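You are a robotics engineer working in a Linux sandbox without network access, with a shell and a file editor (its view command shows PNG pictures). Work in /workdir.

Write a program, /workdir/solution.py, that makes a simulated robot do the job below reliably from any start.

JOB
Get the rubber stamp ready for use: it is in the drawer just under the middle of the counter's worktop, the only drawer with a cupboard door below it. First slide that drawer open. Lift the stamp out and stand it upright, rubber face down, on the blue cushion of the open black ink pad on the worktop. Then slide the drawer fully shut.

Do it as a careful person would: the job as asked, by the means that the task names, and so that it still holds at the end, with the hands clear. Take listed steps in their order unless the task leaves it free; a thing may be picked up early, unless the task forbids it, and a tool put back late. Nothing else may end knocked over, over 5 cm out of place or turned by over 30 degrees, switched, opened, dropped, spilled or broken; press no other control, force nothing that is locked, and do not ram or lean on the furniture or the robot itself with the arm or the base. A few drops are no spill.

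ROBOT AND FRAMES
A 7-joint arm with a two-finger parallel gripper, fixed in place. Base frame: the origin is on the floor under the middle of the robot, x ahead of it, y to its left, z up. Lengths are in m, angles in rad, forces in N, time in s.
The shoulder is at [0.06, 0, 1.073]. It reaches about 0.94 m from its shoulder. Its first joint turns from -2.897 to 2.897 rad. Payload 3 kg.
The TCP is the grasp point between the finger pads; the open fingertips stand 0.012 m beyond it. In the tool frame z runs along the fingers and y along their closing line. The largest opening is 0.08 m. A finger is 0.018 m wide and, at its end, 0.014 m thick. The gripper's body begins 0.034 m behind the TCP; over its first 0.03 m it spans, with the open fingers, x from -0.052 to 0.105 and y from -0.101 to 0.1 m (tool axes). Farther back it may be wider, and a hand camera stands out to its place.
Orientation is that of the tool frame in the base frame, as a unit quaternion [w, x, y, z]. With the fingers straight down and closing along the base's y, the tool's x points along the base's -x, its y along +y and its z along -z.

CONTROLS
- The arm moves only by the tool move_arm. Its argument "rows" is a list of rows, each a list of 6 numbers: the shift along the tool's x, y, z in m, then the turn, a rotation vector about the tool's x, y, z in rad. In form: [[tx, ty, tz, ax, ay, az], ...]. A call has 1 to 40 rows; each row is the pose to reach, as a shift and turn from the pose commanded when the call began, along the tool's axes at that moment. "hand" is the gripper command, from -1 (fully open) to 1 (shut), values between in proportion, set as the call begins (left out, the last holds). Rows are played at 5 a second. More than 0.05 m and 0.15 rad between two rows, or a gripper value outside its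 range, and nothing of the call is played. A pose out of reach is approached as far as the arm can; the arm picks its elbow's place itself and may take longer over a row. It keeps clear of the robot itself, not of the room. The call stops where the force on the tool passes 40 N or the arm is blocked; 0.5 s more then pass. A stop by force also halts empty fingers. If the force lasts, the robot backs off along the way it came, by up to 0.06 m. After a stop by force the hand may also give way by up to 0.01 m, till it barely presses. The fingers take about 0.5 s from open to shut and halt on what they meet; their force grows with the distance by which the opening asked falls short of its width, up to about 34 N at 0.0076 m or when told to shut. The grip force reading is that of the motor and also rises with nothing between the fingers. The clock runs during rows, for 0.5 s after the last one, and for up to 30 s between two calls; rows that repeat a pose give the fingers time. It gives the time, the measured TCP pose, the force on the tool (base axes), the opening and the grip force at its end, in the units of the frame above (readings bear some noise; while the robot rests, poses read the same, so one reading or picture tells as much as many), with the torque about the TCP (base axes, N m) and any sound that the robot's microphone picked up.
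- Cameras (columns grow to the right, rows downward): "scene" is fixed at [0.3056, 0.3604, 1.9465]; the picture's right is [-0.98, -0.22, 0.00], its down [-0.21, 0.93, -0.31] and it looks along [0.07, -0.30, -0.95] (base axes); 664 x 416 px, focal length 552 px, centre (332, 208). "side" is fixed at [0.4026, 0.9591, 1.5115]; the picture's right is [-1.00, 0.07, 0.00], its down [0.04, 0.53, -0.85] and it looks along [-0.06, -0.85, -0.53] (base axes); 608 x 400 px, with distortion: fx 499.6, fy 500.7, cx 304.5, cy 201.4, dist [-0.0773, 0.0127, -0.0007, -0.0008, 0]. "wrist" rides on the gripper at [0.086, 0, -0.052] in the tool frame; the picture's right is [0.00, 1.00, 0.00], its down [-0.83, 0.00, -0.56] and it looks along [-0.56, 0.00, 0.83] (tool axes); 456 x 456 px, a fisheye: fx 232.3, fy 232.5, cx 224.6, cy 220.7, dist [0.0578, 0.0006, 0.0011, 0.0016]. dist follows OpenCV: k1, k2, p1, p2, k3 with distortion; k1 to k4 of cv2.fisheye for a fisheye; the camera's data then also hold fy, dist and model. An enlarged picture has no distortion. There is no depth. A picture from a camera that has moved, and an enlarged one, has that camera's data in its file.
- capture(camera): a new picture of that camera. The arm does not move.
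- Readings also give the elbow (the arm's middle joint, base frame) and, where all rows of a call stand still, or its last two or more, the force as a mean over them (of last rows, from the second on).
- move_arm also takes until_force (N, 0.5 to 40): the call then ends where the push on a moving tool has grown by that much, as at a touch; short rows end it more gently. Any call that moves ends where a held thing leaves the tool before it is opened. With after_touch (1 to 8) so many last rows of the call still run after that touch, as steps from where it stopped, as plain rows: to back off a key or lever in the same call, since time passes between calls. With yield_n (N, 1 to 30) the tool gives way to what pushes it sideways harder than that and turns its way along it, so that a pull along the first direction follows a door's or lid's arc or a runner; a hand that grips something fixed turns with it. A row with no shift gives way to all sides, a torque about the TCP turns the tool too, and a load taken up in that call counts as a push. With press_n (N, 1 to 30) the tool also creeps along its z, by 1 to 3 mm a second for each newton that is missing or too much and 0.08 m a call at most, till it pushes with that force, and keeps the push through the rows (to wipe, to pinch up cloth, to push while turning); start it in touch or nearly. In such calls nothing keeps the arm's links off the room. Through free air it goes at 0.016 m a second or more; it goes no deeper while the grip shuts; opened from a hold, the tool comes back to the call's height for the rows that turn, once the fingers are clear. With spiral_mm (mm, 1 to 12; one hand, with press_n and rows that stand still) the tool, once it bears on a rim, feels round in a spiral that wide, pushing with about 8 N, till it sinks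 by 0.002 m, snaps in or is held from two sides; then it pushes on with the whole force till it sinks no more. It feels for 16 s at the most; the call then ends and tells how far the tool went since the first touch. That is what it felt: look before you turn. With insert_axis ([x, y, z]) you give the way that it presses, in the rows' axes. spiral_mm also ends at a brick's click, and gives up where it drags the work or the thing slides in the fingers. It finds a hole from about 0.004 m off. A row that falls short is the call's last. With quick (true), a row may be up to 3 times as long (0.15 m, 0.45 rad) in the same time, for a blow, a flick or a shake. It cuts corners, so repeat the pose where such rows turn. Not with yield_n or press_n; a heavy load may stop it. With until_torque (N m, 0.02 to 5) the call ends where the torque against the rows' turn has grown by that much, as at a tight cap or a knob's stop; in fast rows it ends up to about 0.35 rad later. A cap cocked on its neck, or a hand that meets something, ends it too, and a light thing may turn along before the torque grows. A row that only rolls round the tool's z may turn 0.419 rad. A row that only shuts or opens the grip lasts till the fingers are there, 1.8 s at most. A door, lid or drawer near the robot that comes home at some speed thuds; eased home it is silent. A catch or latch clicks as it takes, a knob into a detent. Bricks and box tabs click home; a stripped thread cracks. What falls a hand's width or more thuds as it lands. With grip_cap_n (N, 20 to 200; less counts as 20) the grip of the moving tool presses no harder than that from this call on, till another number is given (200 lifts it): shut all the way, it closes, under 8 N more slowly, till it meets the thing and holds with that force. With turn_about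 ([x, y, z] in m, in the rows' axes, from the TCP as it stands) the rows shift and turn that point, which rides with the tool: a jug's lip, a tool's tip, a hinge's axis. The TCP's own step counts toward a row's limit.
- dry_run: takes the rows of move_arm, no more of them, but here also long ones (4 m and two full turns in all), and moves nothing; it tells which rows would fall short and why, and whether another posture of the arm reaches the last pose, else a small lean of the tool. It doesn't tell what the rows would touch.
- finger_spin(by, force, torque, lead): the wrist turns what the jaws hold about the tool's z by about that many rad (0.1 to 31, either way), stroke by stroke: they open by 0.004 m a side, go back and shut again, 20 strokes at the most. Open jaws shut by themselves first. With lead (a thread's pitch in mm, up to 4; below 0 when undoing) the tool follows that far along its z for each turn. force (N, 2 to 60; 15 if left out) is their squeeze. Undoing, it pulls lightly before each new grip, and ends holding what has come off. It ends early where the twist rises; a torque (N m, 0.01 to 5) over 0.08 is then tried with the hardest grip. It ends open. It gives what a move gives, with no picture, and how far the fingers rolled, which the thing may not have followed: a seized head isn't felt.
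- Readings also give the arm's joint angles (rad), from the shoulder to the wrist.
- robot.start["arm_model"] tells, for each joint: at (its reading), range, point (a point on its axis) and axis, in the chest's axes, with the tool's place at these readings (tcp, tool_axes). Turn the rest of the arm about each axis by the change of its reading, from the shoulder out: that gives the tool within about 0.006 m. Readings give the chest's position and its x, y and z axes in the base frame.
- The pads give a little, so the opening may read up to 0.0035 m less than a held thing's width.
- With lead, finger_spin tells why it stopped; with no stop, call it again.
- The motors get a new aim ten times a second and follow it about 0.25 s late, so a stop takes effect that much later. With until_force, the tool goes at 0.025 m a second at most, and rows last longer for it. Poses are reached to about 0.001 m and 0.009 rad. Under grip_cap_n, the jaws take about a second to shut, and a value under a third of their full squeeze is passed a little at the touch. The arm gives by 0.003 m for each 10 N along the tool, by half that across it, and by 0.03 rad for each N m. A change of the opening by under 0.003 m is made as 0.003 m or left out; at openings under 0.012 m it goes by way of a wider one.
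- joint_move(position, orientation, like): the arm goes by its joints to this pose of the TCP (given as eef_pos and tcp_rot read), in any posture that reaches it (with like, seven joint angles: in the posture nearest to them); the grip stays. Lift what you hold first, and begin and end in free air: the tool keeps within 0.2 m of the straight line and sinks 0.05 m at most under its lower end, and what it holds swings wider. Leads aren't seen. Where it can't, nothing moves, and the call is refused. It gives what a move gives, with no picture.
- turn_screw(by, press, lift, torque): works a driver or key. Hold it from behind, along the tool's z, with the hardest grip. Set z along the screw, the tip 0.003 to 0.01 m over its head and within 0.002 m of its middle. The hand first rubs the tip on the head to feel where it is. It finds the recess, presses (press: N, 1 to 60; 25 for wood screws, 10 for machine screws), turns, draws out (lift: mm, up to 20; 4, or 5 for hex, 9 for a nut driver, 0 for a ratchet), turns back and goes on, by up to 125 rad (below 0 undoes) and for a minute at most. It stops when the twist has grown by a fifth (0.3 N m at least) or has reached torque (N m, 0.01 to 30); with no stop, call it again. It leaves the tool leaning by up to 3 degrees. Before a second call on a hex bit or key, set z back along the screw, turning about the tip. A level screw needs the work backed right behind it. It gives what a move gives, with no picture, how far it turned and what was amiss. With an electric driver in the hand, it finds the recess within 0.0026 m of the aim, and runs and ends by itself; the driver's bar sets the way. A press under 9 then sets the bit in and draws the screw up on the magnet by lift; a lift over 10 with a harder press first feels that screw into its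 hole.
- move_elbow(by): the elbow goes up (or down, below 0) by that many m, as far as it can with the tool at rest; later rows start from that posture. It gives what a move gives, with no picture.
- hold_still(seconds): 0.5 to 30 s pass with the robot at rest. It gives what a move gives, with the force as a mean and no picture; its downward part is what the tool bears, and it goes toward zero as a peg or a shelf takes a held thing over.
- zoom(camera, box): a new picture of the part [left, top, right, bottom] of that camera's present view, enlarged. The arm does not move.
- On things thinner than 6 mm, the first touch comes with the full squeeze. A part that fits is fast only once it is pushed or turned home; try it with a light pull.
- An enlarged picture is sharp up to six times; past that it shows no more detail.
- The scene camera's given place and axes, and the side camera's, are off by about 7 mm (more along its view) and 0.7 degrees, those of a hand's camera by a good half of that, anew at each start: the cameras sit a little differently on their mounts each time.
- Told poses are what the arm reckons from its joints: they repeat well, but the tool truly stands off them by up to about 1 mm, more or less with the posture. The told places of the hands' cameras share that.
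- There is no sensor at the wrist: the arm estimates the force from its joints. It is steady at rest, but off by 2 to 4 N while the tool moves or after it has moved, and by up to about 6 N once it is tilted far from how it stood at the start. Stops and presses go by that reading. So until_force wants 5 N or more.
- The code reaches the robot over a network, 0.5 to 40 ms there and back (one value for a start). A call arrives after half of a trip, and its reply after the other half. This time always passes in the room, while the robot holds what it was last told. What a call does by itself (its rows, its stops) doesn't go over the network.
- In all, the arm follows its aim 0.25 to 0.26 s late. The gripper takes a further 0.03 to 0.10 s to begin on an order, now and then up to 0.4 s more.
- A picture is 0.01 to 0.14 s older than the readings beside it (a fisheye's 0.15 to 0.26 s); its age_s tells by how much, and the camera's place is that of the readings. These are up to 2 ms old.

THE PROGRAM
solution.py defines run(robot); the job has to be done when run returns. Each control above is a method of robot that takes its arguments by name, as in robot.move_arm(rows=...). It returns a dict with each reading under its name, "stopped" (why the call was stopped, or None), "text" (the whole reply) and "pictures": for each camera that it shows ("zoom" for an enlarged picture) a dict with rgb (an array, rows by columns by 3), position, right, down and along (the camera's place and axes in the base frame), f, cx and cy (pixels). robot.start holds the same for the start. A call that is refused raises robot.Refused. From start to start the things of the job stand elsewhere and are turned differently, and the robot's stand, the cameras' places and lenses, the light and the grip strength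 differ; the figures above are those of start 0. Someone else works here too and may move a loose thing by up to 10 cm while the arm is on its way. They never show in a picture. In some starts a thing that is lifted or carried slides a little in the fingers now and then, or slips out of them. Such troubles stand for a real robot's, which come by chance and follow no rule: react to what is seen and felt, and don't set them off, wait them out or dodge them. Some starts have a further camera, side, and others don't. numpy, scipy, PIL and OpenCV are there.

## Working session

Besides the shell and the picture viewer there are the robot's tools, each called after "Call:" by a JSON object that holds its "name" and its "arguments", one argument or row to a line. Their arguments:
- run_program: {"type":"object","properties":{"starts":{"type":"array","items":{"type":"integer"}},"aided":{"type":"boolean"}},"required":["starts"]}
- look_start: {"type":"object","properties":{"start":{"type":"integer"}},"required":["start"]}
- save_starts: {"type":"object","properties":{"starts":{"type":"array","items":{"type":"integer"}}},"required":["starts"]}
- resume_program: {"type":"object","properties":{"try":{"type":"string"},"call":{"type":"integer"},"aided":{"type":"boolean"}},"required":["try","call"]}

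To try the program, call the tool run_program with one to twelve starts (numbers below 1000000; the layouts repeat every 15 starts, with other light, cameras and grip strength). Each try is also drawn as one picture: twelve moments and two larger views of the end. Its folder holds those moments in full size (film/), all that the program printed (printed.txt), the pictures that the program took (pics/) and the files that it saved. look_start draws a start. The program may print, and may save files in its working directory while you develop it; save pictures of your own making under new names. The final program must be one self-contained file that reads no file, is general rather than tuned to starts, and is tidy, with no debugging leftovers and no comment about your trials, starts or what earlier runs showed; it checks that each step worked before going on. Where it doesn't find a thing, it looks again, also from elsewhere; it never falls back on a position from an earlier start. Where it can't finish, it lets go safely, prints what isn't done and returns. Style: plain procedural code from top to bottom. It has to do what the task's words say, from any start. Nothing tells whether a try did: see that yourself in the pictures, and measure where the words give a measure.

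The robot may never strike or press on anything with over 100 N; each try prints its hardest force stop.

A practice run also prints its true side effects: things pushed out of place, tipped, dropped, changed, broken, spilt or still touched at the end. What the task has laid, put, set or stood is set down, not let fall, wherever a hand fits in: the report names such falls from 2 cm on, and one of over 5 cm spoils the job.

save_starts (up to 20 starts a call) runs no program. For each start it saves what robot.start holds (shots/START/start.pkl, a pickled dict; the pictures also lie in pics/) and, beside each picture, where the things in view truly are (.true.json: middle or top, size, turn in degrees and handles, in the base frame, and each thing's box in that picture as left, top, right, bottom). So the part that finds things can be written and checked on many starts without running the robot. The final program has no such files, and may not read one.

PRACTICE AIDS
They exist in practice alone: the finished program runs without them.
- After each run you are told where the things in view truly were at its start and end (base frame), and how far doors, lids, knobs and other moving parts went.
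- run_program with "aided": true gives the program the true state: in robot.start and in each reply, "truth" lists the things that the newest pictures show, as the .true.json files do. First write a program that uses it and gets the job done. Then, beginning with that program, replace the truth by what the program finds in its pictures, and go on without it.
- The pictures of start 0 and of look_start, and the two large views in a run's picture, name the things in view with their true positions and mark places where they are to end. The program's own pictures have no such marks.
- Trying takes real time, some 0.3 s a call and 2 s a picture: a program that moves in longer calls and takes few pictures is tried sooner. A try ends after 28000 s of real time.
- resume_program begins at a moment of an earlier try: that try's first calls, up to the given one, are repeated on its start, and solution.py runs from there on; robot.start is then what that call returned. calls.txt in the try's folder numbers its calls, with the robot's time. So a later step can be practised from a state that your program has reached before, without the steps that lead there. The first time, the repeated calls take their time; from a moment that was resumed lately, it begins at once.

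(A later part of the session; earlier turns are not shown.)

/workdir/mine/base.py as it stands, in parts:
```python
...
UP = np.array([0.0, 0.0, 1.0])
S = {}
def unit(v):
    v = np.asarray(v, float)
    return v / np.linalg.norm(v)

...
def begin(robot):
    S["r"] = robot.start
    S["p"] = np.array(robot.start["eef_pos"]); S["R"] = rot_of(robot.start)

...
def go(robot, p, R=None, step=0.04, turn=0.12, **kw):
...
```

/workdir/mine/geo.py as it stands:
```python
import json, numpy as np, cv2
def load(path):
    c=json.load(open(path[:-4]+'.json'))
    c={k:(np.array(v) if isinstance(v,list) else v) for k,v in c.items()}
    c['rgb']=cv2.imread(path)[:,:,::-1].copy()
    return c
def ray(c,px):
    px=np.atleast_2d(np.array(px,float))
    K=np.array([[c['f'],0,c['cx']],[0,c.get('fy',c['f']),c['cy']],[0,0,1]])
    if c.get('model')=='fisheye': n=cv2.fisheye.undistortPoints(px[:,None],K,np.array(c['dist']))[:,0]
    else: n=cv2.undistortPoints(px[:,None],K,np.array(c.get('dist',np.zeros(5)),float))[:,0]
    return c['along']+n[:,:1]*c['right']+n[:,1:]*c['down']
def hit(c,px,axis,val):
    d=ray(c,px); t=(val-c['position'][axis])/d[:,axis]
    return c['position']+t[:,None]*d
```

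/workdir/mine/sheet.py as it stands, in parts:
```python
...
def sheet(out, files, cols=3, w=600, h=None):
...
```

View /workdir/mine/a.png

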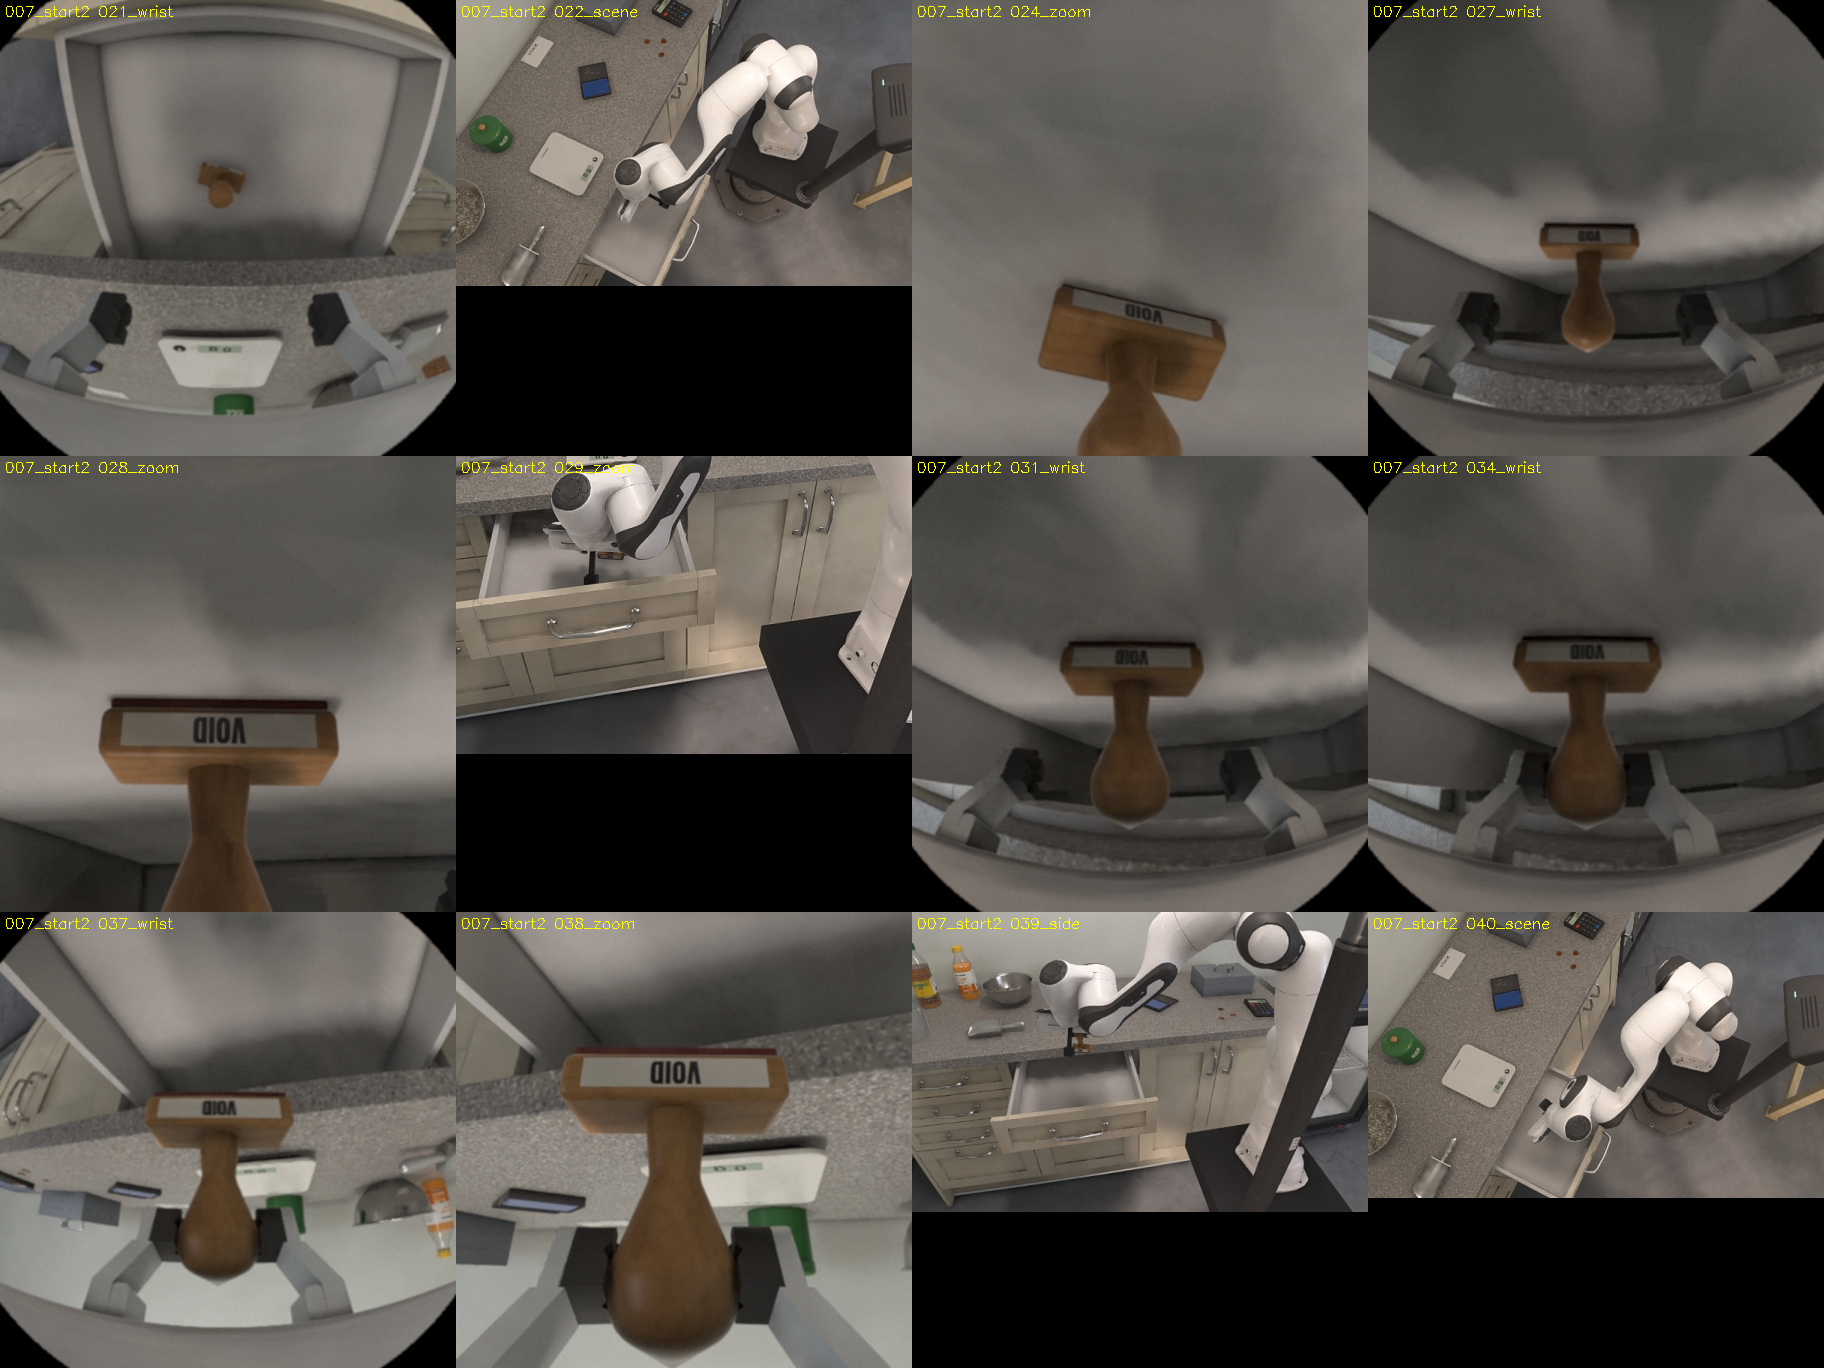

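```bash
cd /workdir; python3 - <<'EOF'
import sys; sys.path.insert(0,'mine')
from geo import *
np.set_printoptions(precision=4,suppress=True,linewidth=200)
P='runs/007_start2/pics/'
s=np.array([0.419,0.502,0.759]); a=np.radians(-16); d=np.array([np.cos(a),np.sin(a),0]); l=np.array([-d[1],d[0],0])
def loc(c,px,off):
    r=ray(c,px); t=((s-c['position'])@d+off)/(r@d); X=c['position']+t[:,None]*r-s
    return np.c_[X@l,X[:,2]]
for f in ['027_wrist','028_zoom','031_wrist']:
    c=load(P+f+'.png'); im=c['rgb'].astype(float)
    m=(im[...,0]-im[...,2])/(im.sum(2)/3+5)>0.35
    print(f)
    rows=np.where(m.sum(1)>3)[0]
    for y in rows[::max(1,len(rows)//26)]:
        xs=np.where(m[y])[0]; L=loc(c,[[xs[0]-.5,y],[xs[-1]+.5,y]],0); L2=loc(c,[[xs[0]-.5,y],[xs[-1]+.5,y]],-.016)
        print(y,'mid %.4f half %.4f z %.4f | front half %.4f z %.4f'%(L[:,0].mean(),np.ptp(L[:,0])/2,L[:,1].mean(),np.ptp(L2[:,0])/2,L2[:,1].mean()))
    if f=='028_zoom': print(loc(c,[[220,242],[220,252],[220,256],[220,290],[220,296],[120,280],[317,280]],-.016))
c=load(P+'021_wrist.png')
h=np.array([.478-.3193,.548,.796])
print('floor',hit(c,[[103,100],[388,110],[240,33],[133,240],[356,238]],2,.759)-h)
for z in (.84,.85,.86): print('wall top',z,hit(c,[[76,150],[66,150],[418,160],[427,160],[240,18],[240,6]],2,z)-h)
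EOF
```

```text
027_wrist
224 mid -0.0139 half 0.0203 z -0.0075 | front half 0.0181 z -0.0001
228 mid -0.0030 half 0.0331 z -0.0044 | front half 0.0296 z 0.0027
232 mid -0.0026 half 0.0346 z -0.0013 | front half 0.0310 z 0.0055
236 mid -0.0029 half 0.0347 z 0.0018 | front half 0.0311 z 0.0083
240 mid -0.0029 half 0.0345 z 0.0049 | front half 0.0308 z 0.0110
244 mid -0.0025 half 0.0346 z 0.0079 | front half 0.0309 z 0.0137
248 mid -0.0025 half 0.0329 z 0.0108 | front half 0.0294 z 0.0163
252 mid -0.0024 half 0.0313 z 0.0137 | front half 0.0280 z 0.0189
256 mid -0.0024 half 0.0290 z 0.0165 | front half 0.0259 z 0.0214
260 mid -0.0027 half 0.0081 z 0.0191 | front half 0.0072 z 0.0238
264 mid -0.0027 half 0.0080 z 0.0219 | front half 0.0072 z 0.0262
268 mid -0.0030 half 0.0076 z 0.0247 | front half 0.0068 z 0.0287
272 mid -0.0026 half 0.0073 z 0.0274 | front half 0.0065 z 0.0312
276 mid -0.0026 half 0.0072 z 0.0301 | front half 0.0065 z 0.0336
280 mid -0.0029 half 0.0069 z 0.0328 | front half 0.0061 z 0.0360
284 mid -0.0029 half 0.0075 z 0.0355 | front half 0.0067 z 0.0384
288 mid -0.0032 half 0.0084 z 0.0381 | front half 0.0075 z 0.0407
292 mid -0.0028 half 0.0093 z 0.0407 | front half 0.0083 z 0.0431
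296 mid -0.0031 half 0.0103 z 0.0434 | front half 0.0092 z 0.0454
300 mid -0.0031 half 0.0115 z 0.0460 | front half 0.0103 z 0.0478
304 mid -0.0028 half 0.0124 z 0.0486 | front half 0.0111 z 0.0501
308 mid -0.0027 half 0.0136 z 0.0511 | front half 0.0122 z 0.0524
312 mid -0.0030 half 0.0145 z 0.0537 | front half 0.0130 z 0.0547
316 mid -0.0030 half 0.0157 z 0.0563 | front half 0.0141 z 0.0570
320 mid -0.0033 half 0.0166 z 0.0588 | front half 0.0148 z 0.0593
324 mid -0.0033 half 0.0165 z 0.0614 | front half 0.0148 z 0.0615
328 mid -0.0033 half 0.0165 z 0.0639 | front half 0.0147 z 0.0638
332 mid -0.0029 half 0.0161 z 0.0664 | front half 0.0144 z 0.0660
336 mid -0.0020 half 0.0164 z 0.0689 | front half 0.0146 z 0.0682
340 mid -0.0032 half 0.0139 z 0.0713 | front half 0.0124 z 0.0704
344 mid -0.0029 half 0.0098 z 0.0737 | front half 0.0088 z 0.0726
348 mid -0.0028 half 0.0043 z 0.0762 | front half 0.0038 z 0.0747
028_zoom
243 mid -0.0209 half 0.0140 z -0.0057 | front half 0.0125 z 0.0016
251 mid -0.0021 half 0.0325 z -0.0031 | front half 0.0291 z 0.0038
259 mid -0.0027 half 0.0347 z -0.0005 | front half 0.0310 z 0.0062
267 mid -0.0025 half 0.0349 z 0.0021 | front half 0.0312 z 0.0085
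275 mid -0.0026 half 0.0351 z 0.0047 | front half 0.0314 z 0.0108
283 mid -0.0026 half 0.0352 z 0.0072 | front half 0.0315 z 0.0131
291 mid -0.0026 half 0.0352 z 0.0097 | front half 0.0315 z 0.0153
299 mid -0.0023 half 0.0344 z 0.0122 | front half 0.0308 z 0.0175
307 mid -0.0022 half 0.0327 z 0.0146 | front half 0.0293 z 0.0197
315 mid -0.0021 half 0.0312 z 0.0170 | front half 0.0279 z 0.0219
323 mid -0.0021 half 0.0296 z 0.0194 | front half 0.0264 z 0.0240
331 mid -0.0024 half 0.0086 z 0.0217 | front half 0.0077 z 0.0261
339 mid -0.0025 half 0.0084 z 0.0241 | front half 0.0075 z 0.0282
347 mid -0.0024 half 0.0080 z 0.0263 | front half 0.0072 z 0.0302
355 mid -0.0024 half 0.0077 z 0.0286 | front half 0.0069 z 0.0322
363 mid -0.0024 half 0.0076 z 0.0308 | front half 0.0068 z 0.0342
371 mid -0.0025 half 0.0075 z 0.0330 | front half 0.0067 z 0.0361
379 mid -0.0026 half 0.0073 z 0.0352 | front half 0.0065 z 0.0381
387 mid -0.0025 half 0.0074 z 0.0373 | front half 0.0066 z 0.0400
395 mid -0.0026 half 0.0080 z 0.0394 | front half 0.0071 z 0.0419
403 mid -0.0026 half 0.0088 z 0.0415 | front half 0.0078 z 0.0437
411 mid -0.0024 half 0.0096 z 0.0436 | front half 0.0086 z 0.0456
419 mid -0.0024 half 0.0104 z 0.0456 | front half 0.0093 z 0.0474
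427 mid -0.0025 half 0.0112 z 0.0476 | front half 0.0100 z 0.0492
435 mid -0.0026 half 0.0121 z 0.0496 | front half 0.0108 z 0.0510
443 mid -0.0026 half 0.0131 z 0.0515 | front half 0.0117 z 0.0527
451 mid -0.0028 half 0.0138 z 0.0535 | front half 0.0123 z 0.0545
[[-0.0021  0.0011]
 [-0.002   0.0041]
 [-0.002   0.0053]
 [-0.0019  0.0151]
 [-0.0019  0.0167]
 [-0.0285  0.0124]
 [ 0.0239  0.0121]]
031_wrist
186 mid -0.0097 half 0.0265 z -0.0063 | front half 0.0223 z 0.0047
192 mid -0.0040 half 0.0350 z -0.0027 | front half 0.0295 z 0.0078
198 mid -0.0034 half 0.0361 z 0.0010 | front half 0.0304 z 0.0109
204 mid -0.0033 half 0.0361 z 0.0046 | front half 0.0304 z 0.0139
210 mid -0.0032 half 0.0362 z 0.0081 | front half 0.0304 z 0.0169
216 mid -0.0032 half 0.0357 z 0.0116 | front half 0.0300 z 0.0198
222 mid -0.0031 half 0.0331 z 0.0149 | front half 0.0279 z 0.0226
228 mid -0.0028 half 0.0309 z 0.0182 | front half 0.0260 z 0.0253
234 mid -0.0028 half 0.0286 z 0.0213 | front half 0.0241 z 0.0280
240 mid -0.0034 half 0.0084 z 0.0242 | front half 0.0071 z 0.0304
246 mid -0.0031 half 0.0076 z 0.0272 | front half 0.0064 z 0.0329
252 mid -0.0031 half 0.0075 z 0.0301 | front half 0.0064 z 0.0354
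258 mid -0.0030 half 0.0070 z 0.0330 | front half 0.0059 z 0.0378
264 mid -0.0032 half 0.0067 z 0.0358 | front half 0.0057 z 0.0402
270 mid -0.0032 half 0.0071 z 0.0386 | front half 0.0060 z 0.0425
276 mid -0.0031 half 0.0079 z 0.0413 | front half 0.0067 z 0.0448
282 mid -0.0033 half 0.0090 z 0.0440 | front half 0.0076 z 0.0471
288 mid -0.0033 half 0.0098 z 0.0467 | front half 0.0082 z 0.0493
294 mid -0.0030 half 0.0108 z 0.0493 | front half 0.0091 z 0.0516
300 mid -0.0034 half 0.0120 z 0.0520 | front half 0.0101 z 0.0538
306 mid -0.0032 half 0.0130 z 0.0546 | front half 0.0109 z 0.0560
312 mid -0.0032 half 0.0138 z 0.0572 | front half 0.0116 z 0.0582
318 mid -0.0031 half 0.0154 z 0.0598 | front half 0.0130 z 0.0604
324 mid -0.0033 half 0.0160 z 0.0624 | front half 0.0134 z 0.0625
330 mid -0.0033 half 0.0163 z 0.0649 | front half 0.0137 z 0.0647
336 mid -0.0033 half 0.0158 z 0.0675 | front half 0.0133 z 0.0668
342 mid -0.0032 half 0.0153 z 0.0700 | front half 0.0129 z 0.0689
348 mid -0.0030 half 0.0142 z 0.0724 | front half 0.0120 z 0.0710
354 mid -0.0032 half 0.0123 z 0.0749 | front half 0.0103 z 0.0731
360 mid -0.0027 half 0.0077 z 0.0772 | front half 0.0065 z 0.0750
floor [[ 0.1397 -0.21   -0.037 ]
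 [ 0.1422  0.1928 -0.037 ]
 [ 0.0664 -0.0271 -0.037 ]
 [ 0.3795 -0.2106 -0.037 ]
 [ 0.3771  0.2055 -0.037 ]]
wall top 0.84 [[ 0.1855 -0.2133  0.044 ]
 [ 0.1841 -0.2273  0.044 ]
 [ 0.1897  0.1979  0.044 ]
 [ 0.1878  0.2144  0.044 ]
 [ 0.0673 -0.0323  0.044 ]
 [ 0.056  -0.0324  0.044 ]]
wall top 0.85 [[ 0.1829 -0.2061  0.054 ]
 [ 0.1815 -0.2195  0.054 ]
 [ 0.1869  0.1874  0.054 ]
 [ 0.1851  0.2031  0.054 ]
 [ 0.0698 -0.0329  0.054 ]
 [ 0.0589 -0.033   0.054 ]]
wall top 0.86 [[ 0.1802 -0.1989  0.064 ]
 [ 0.1789 -0.2117  0.064 ]
 [ 0.184   0.1768  0.064 ]
 [ 0.1823  0.1919  0.064 ]
 [ 0.0722 -0.0335  0.064 ]
 [ 0.0619 -0.0336  0.064 ]]
```

```bash
cd /workdir; cat >> mine/geo.py <<'EOF'
def project(c,X):
    X=np.asarray(X,float); d=X-c['position']
    x,y,z=d@c['right'],d@c['down'],d@c['along']
    k=c.get('dist'); fy=c.get('fy',c['f'])
    if c.get('model')=='fisheye':
        r=np.hypot(x,y)+1e-12; t=np.arctan2(r,z); t2=t*t
        s=t*(1+t2*(k[0]+t2*(k[1]+t2*(k[2]+t2*k[3]))))/r; a,b=x*s,y*s; ok=t<1.02
    else:
        a,b=x/np.maximum(z,1e-6),y/np.maximum(z,1e-6); ok=(z>0)&(a*a+b*b<2.5)
        if k is not None:
            r2=np.minimum(a*a+b*b,4); s=1+r2*(k[0]+r2*(k[1]+r2*k[4]))
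            a,b=a*s+2*k[2]*a*b+k[3]*(r2+2*a*a),b*s+k[2]*(r2+2*b*b)+2*k[3]*a*b
    return np.where(ok,c['cx']+c['f']*a,-9),np.where(ok,c['cy']+fy*b,-9)
def ortho(c,o,a,b,ra,rb,res):
    A,B=np.meshgrid(np.arange(*ra,res),np.arange(*rb,res))
    u,v=project(c,np.array(o)+A[...,None]*np.array(a)+B[...,None]*np.array(b))
    return cv2.remap(c['rgb'],u.astype(np.float32),v.astype(np.float32),cv2.INTER_LINEAR)
EOF
python3 - <<'EOF'
import sys; sys.path.insert(0,'mine')
from geo import *; from sheet import sheet
ims=[]
for s,cam in [(1,'scene'),(4,'scene'),(6,'scene'),(9,'scene'),(12,'wrist'),(14,'wrist'),(13,'wrist'),(8,'wrist'),(19,'wrist'),(19,'scene'),(2,'scene'),(10,'scene')]:
    c=load(f'shots/{s}/pics/000_{cam}.png')
    im=ortho(c,[0,0,.74],[1,0,0],[0,-1,0],(-.3,.3),(-.3,.3),.0015)
    im=(255*(im/255.)**.55).astype(np.uint8)[:,:,::-1].copy()
    for x in (-.2,.15,.2): cv2.line(im,(int((x+.3)/.0015),0),(int((x+.3)/.0015),400),(0,255,0),1)
    for y in (-.2,.2): cv2.line(im,(0,int((y+.3)/.0015)),(400,int((y+.3)/.0015)),(0,255,0),1)
    cv2.putText(im,f'{s} {cam}',(4,16),0,.5,(0,255,255),1)
    ims.append(im)
sheet('mine/a.png',ims,4,400)
EOF
```

```text
(no output)
```

View /workdir/mine/a.png

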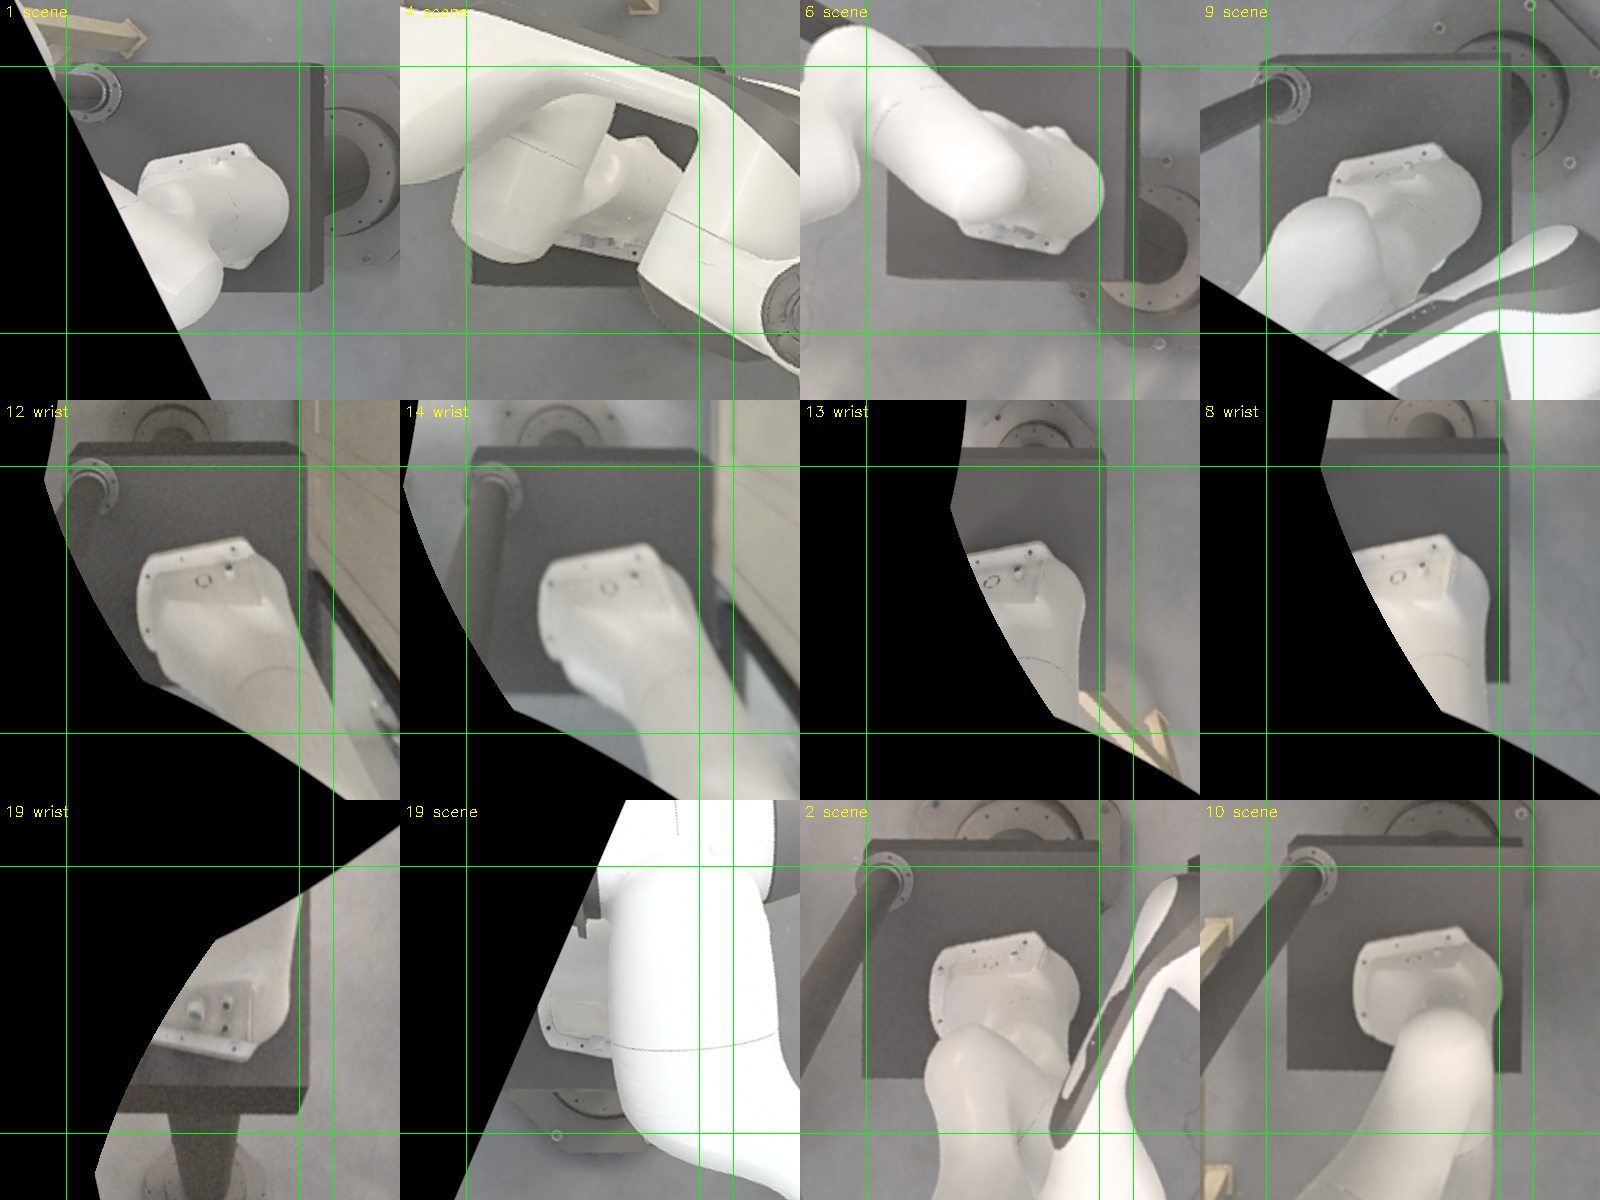

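Call:
{"name": "save_starts", "arguments": {
  "starts": [20,21,22,23,24,25,26,27,28,29,30,31,32,33,34,35,36,37,38,39]
}}

```text
shots/20: start.pkl, pics/000_scene.true.json, pics/000_wrist.true.json, pics/000_side.true.json
shots/21: start.pkl, pics/000_scene.true.json, pics/000_wrist.true.json, pics/000_side.true.json
shots/22: start.pkl, pics/000_scene.true.json, pics/000_wrist.true.json, pics/000_side.true.json
shots/23: start.pkl, pics/000_scene.true.json, pics/000_wrist.true.json, pics/000_side.true.json
shots/24: start.pkl, pics/000_scene.true.json, pics/000_wrist.true.json, pics/000_side.true.json
shots/25: start.pkl, pics/000_scene.true.json, pics/000_wrist.true.json, pics/000_side.true.json
shots/26: start.pkl, pics/000_scene.true.json, pics/000_wrist.true.json, pics/000_side.true.json
shots/27: start.pkl, pics/000_scene.true.json, pics/000_wrist.true.json, pics/000_side.true.json
shots/28: start.pkl, pics/000_scene.true.json, pics/000_wrist.true.json, pics/000_side.true.json
shots/29: start.pkl, pics/000_scene.true.json, pics/000_wrist.true.json, pics/000_side.true.json
shots/30: start.pkl, pics/000_scene.true.json, pics/000_wrist.true.json, pics/000_side.true.json
shots/31: start.pkl, pics/000_scene.true.json, pics/000_wrist.true.json, pics/000_side.true.json
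shots/32: start.pkl, pics/000_scene.true.json, pics/000_wrist.true.json, pics/000_side.true.json
shots/33: start.pkl, pics/000_scene.true.json, pics/000_wrist.true.json, pics/000_side.true.json
shots/34: start.pkl, pics/000_scene.true.json, pics/000_wrist.true.json, pics/000_side.true.json
shots/35: start.pkl, pics/000_scene.true.json, pics/000_wrist.true.json, pics/000_side.true.json
shots/36: start.pkl, pics/000_scene.true.json, pics/000_wrist.true.json, pics/000_side.true.json
shots/37: start.pkl, pics/000_scene.true.json, pics/000_wrist.true.json, pics/000_side.true.json
shots/38: start.pkl, pics/000_scene.true.json, pics/000_wrist.true.json, pics/000_side.true.json
shots/39: start.pkl, pics/000_scene.true.json, pics/000_wrist.true.json, pics/000_side.true.json
```

Call:
{"name": "save_starts", "arguments": {
  "starts": [40,41,42,43,44,45,46,47,48,49,50,51,52,53,54,55,56,57,58,59]
}}

```text
shots/40: start.pkl, pics/000_scene.true.json, pics/000_wrist.true.json, pics/000_side.true.json
shots/41: start.pkl, pics/000_scene.true.json, pics/000_wrist.true.json, pics/000_side.true.json
shots/42: start.pkl, pics/000_scene.true.json, pics/000_wrist.true.json, pics/000_side.true.json
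shots/43: start.pkl, pics/000_scene.true.json, pics/000_wrist.true.json, pics/000_side.true.json
shots/44: start.pkl, pics/000_scene.true.json, pics/000_wrist.true.json, pics/000_side.true.json
shots/45: start.pkl, pics/000_scene.true.json, pics/000_wrist.true.json, pics/000_side.true.json
shots/46: start.pkl, pics/000_scene.true.json, pics/000_wrist.true.json, pics/000_side.true.json
shots/47: start.pkl, pics/000_scene.true.json, pics/000_wrist.true.json, pics/000_side.true.json
shots/48: start.pkl, pics/000_scene.true.json, pics/000_wrist.true.json, pics/000_side.true.json
shots/49: start.pkl, pics/000_scene.true.json, pics/000_wrist.true.json, pics/000_side.true.json
shots/50: start.pkl, pics/000_scene.true.json, pics/000_wrist.true.json, pics/000_side.true.json
shots/51: start.pkl, pics/000_scene.true.json, pics/000_wrist.true.json, pics/000_side.true.json
shots/52: start.pkl, pics/000_scene.true.json, pics/000_wrist.true.json, pics/000_side.true.json
shots/53: start.pkl, pics/000_scene.true.json, pics/000_wrist.true.json, pics/000_side.true.json
shots/54: start.pkl, pics/000_scene.true.json, pics/000_wrist.true.json, pics/000_side.true.json
shots/55: start.pkl, pics/000_scene.true.json, pics/000_wrist.true.json, pics/000_side.true.json
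shots/56: start.pkl, pics/000_scene.true.json, pics/000_wrist.true.json, pics/000_side.true.json
shots/57: start.pkl, pics/000_scene.true.json, pics/000_wrist.true.json, pics/000_side.true.json
shots/58: start.pkl, pics/000_scene.true.json, pics/000_wrist.true.json, pics/000_side.true.json
shots/59: start.pkl, pics/000_scene.true.json, pics/000_wrist.true.json, pics/000_side.true.json
```

```bash
cd /workdir; python3 - <<'EOF'
import sys,os; sys.path.insert(0,'mine')
from geo import *; from sheet import sheet; from lay import LAY
print([s for s in range(60) if not os.path.exists(f'shots/{s}/pics/000_side.png')])
ims=[]
for s,cam in [(7,'wrist'),(7,'scene'),(12,'scene'),(10,'wrist'),(8,'scene'),(3,'scene')]:
    c=load(f'shots/{s}/pics/000_{cam}.png'); L=LAY[s%15]
    im=ortho(c,L['h']*[1,1,0]+[0,0,.91],-L['v'],-L['n'],(-.3,1.0),(-.7,.1),.002)[:,:,::-1].copy()
    for x in np.arange(-.2,1,.2): cv2.line(im,(int((x+.3)/.002),0),(int((x+.3)/.002),400),(0,255,0),1)
    for y in (0,.2,.4,.6): cv2.line(im,(0,int((.7-y)/.002)),(650,int((.7-y)/.002)),(0,255,0),1)
    cv2.putText(im,f'{s} {cam}',(4,16),0,.5,(0,255,255),1)
    ims.append(im)
sheet('mine/a.png',ims,2,650,400)
for i,L in enumerate(LAY): print(i,np.round([(L['pad']-L['h'])@L['n'],(L['pad']-L['h'])@L['v']],3),end='; ')
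c=load('shots/0/pics/000_side.png'); print(hit(c,[[11,155],[80,150],[102,120]],2,.91)-LAY[0]['h'])
for z in (.98,1.0,1.02): print(z,hit(c,[[1,127],[74,122],[97,93]],2,z)-LAY[0]['h'])
EOF
```

```text
[]
0 [ 0.109 -0.35 ]; 1 [ 0.073 -0.241]; 2 [ 0.258 -0.354]; 3 [ 0.176 -0.444]; 4 [ 0.148 -0.489]; 5 [ 0.191 -0.36 ]; 6 [ 0.06  -0.474]; 7 [ 0.416 -0.457]; 8 [ 0.288 -0.242]; 9 [ 0.095 -0.325]; 10 [ 0.19  -0.427]; 11 [ 0.208 -0.285]; 12 [ 0.41  -0.378]; 13 [ 0.192 -0.288]; 14 [ 0.093 -0.241]; [[ 0.49376501 -0.59128896  0.114     ]
 [ 0.30722804 -0.60612429  0.114     ]
 [ 0.30403569 -0.81713389  0.114     ]]
0.98 [[ 0.51420183 -0.62327175  0.184     ]
 [ 0.31773529 -0.63815122  0.184     ]
 [ 0.31970092 -0.8686067   0.184     ]]
1.0 [[ 0.48637109 -0.57490405  0.204     ]
 [ 0.29729746 -0.58922361  0.204     ]
 [ 0.29918913 -0.8110072   0.204     ]]
1.02 [[ 0.45854036 -0.52653634  0.224     ]
 [ 0.27685963 -0.540296    0.224     ]
 [ 0.27867734 -0.7534077   0.224     ]]
```

View /workdir/mine/a.png

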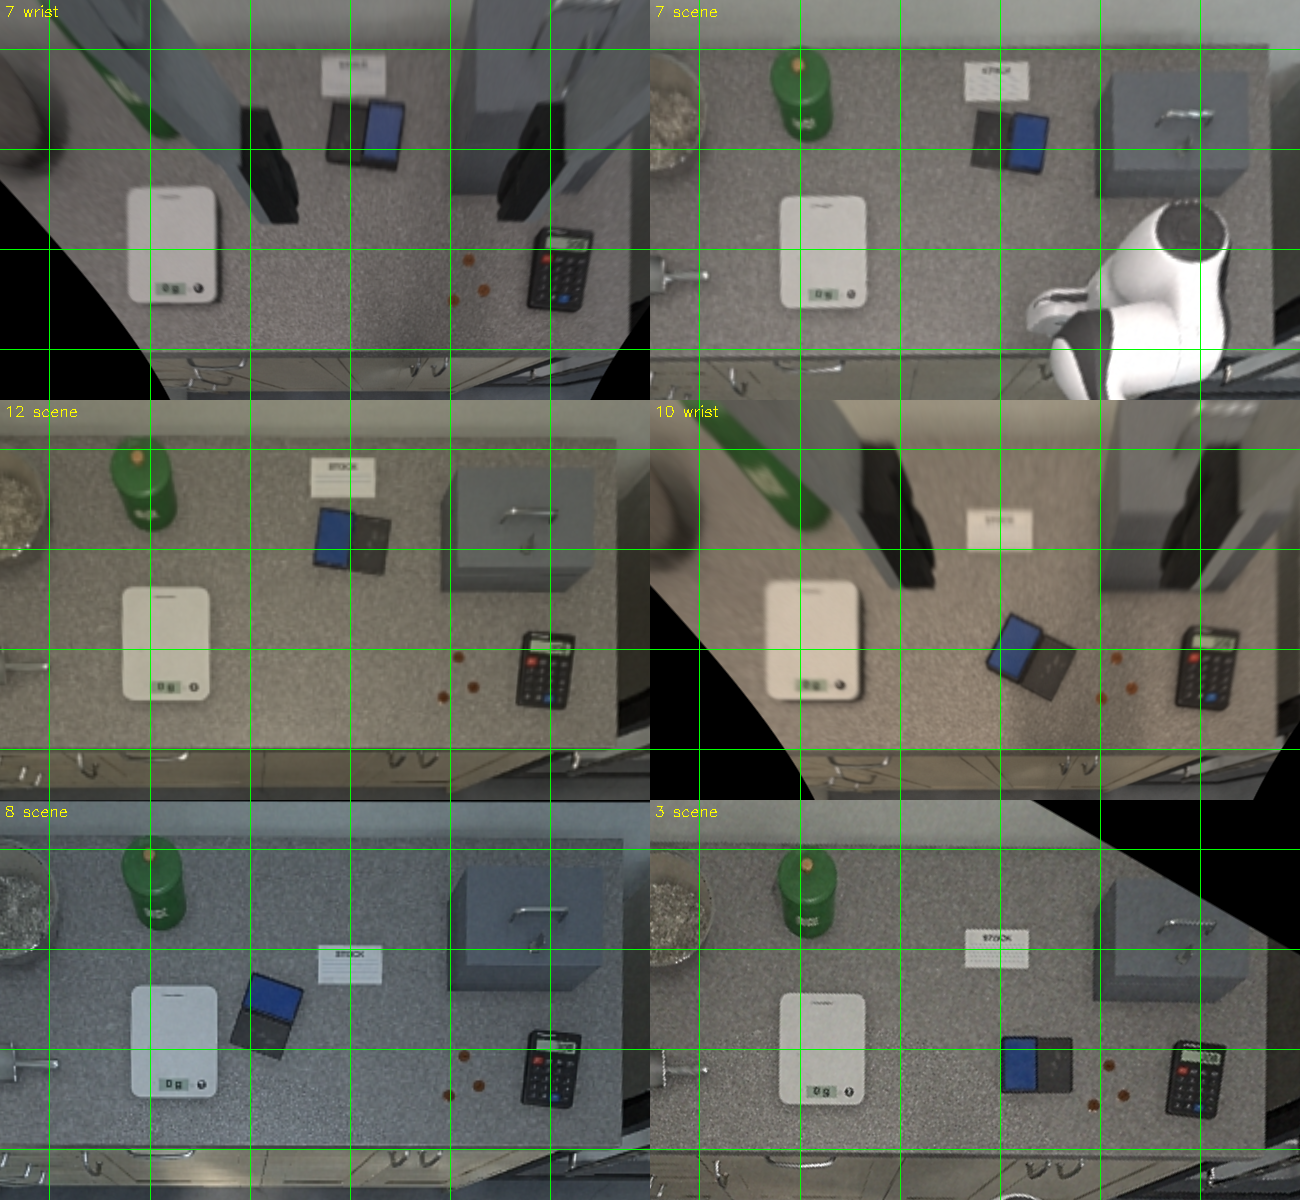

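```bash
cd /workdir; cat mine/base.py > solution.py; cat >> solution.py <<'EOF'

def run(robot):
    begin(robot)
    c = robot.start["pictures"]["side"]
    p = c["position"] + 0.75 * c["along"] + 0.08 * c["down"]
    y = unit(c["position"] - (p + 0.08 * UP))
    z = unit(-UP + y * (y @ UP))
    R = np.column_stack([np.cross(y, z), y, z])
    go(robot, p, R)
    robot.zoom(camera="side", box=[200, 110, 440, 290])
    go(robot, p, R @ Rot.from_rotvec([0, 0, -np.pi / 2]).as_matrix())
    robot.zoom(camera="side", box=[200, 110, 440, 290])
    print(S["r"]["text"])
EOF
```

```text
(no output)
```

Call:
{"name": "run_program", "arguments": {
  "starts": [0],
  "aided": true
}}

```text
start 0: the program ran to its end; ended at 5 s after 4 calls; force stops 0; side effects: none; picture: runs/010_start0/film.png
truly, at the start (base frame, m): left counter cupboard drawer middle [0.876, 0.297, 0.779], slid to 0.0 (shut 0.0, open 0.475); ink pad top [0.737, -0.053, 0.924], turned -41.0 degrees; kitchen scale tare button middle [0.742, 0.195, 0.929], slid to -0.0 (shut 0.0, open 0.002); ink pad middle [0.761, -0.025, 0.918], turned -41.0 degrees
truly, at the end (base frame, m): left counter cupboard drawer middle [0.876, 0.297, 0.779], slid to 0.0 (shut 0.0, open 0.475); ink pad top [0.737, -0.053, 0.924], turned -41.0 degrees; kitchen scale tare button middle [0.742, 0.195, 0.929], slid to -0.0 (shut 0.0, open 0.002)
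truly, parts that move: left counter cupboard drawer slides from 0 (shut) to 475 (open) mm: 0 at the start, 0 to 0 on the way, 0 at the end; kitchen scale tare button slides from 0 (shut) to 2 (open) mm: -0 at the start, -0 to -0 on the way, -0 at the end
go [0.361 0.367 1.046] None err 0.0006 [0.735, -0.335, 0.117, 2.623, 0.826, 0.518, 0.264]
go [0.361 0.367 1.046] None err 0.0004 [0.948, -0.335, -0.094, 2.634, 0.728, 0.476, -1.248]
time_s: 5.3
eef_pos: [0.3607, 0.3676, 1.0457]
tcp_rot: [0.207, -0.655, 0.699, 0.196]
contact_force: [0.7, 0.1, -1.1]
moment: [0.2, 0.11, -0.01]
finger_gap: 0.08
grasp_force: 0.2
joint angles: [0.948, -0.335, -0.094, 2.634, 0.728, 0.476, -1.248]
elbow: [0.051, -0.0259, 1.3981]
joints allow a turn about the tool's z of: [3.491, -3.665]
chest position: [0.0, -0.0, 1.0728]
chest axes: [[1.0, 0.0, 0.0], [0.0, 1.0, 0.0], [0.0, 0.0, 1.0]]
```

```bash
cd /workdir; python3 - <<'EOF'
import sys,os,glob; sys.path.insert(0,'mine')
from geo import *; from sheet import sheet; from base import unit,UP
c=load('shots/0/pics/000_side.png')
p = c["position"] + 0.75 * c["along"] + 0.08 * c["down"]
y = unit(c["position"] - (p + 0.08 * UP)); z = unit(-UP + y * (y @ UP)); x=np.cross(y,z)
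ims=[]
for f in sorted(glob.glob('runs/010_start0/pics/*zoom.png')):
    im=ortho(load(f),p,x,z,(-.15,.15),(-.22,.04),.0004)[:,:,::-1].copy()
    im=(255*(im/255.)**.7).astype(np.uint8)
    for a in np.arange(-.14,.15,.02): cv2.line(im,(int((a+.15)/.0004),0),(int((a+.15)/.0004),650),(0,255,0) if abs(a)>1e-6 else (0,0,255),1)
    for a in np.arange(-.2,.04,.02): cv2.line(im,(0,int((a+.22)/.0004)),(750,int((a+.22)/.0004)),(0,255,0) if abs(a)>1e-6 else (0,0,255),1)
    ims.append(im)
sheet('mine/a.png',ims,2,750,650)
EOF
```

```text
(no output)
```

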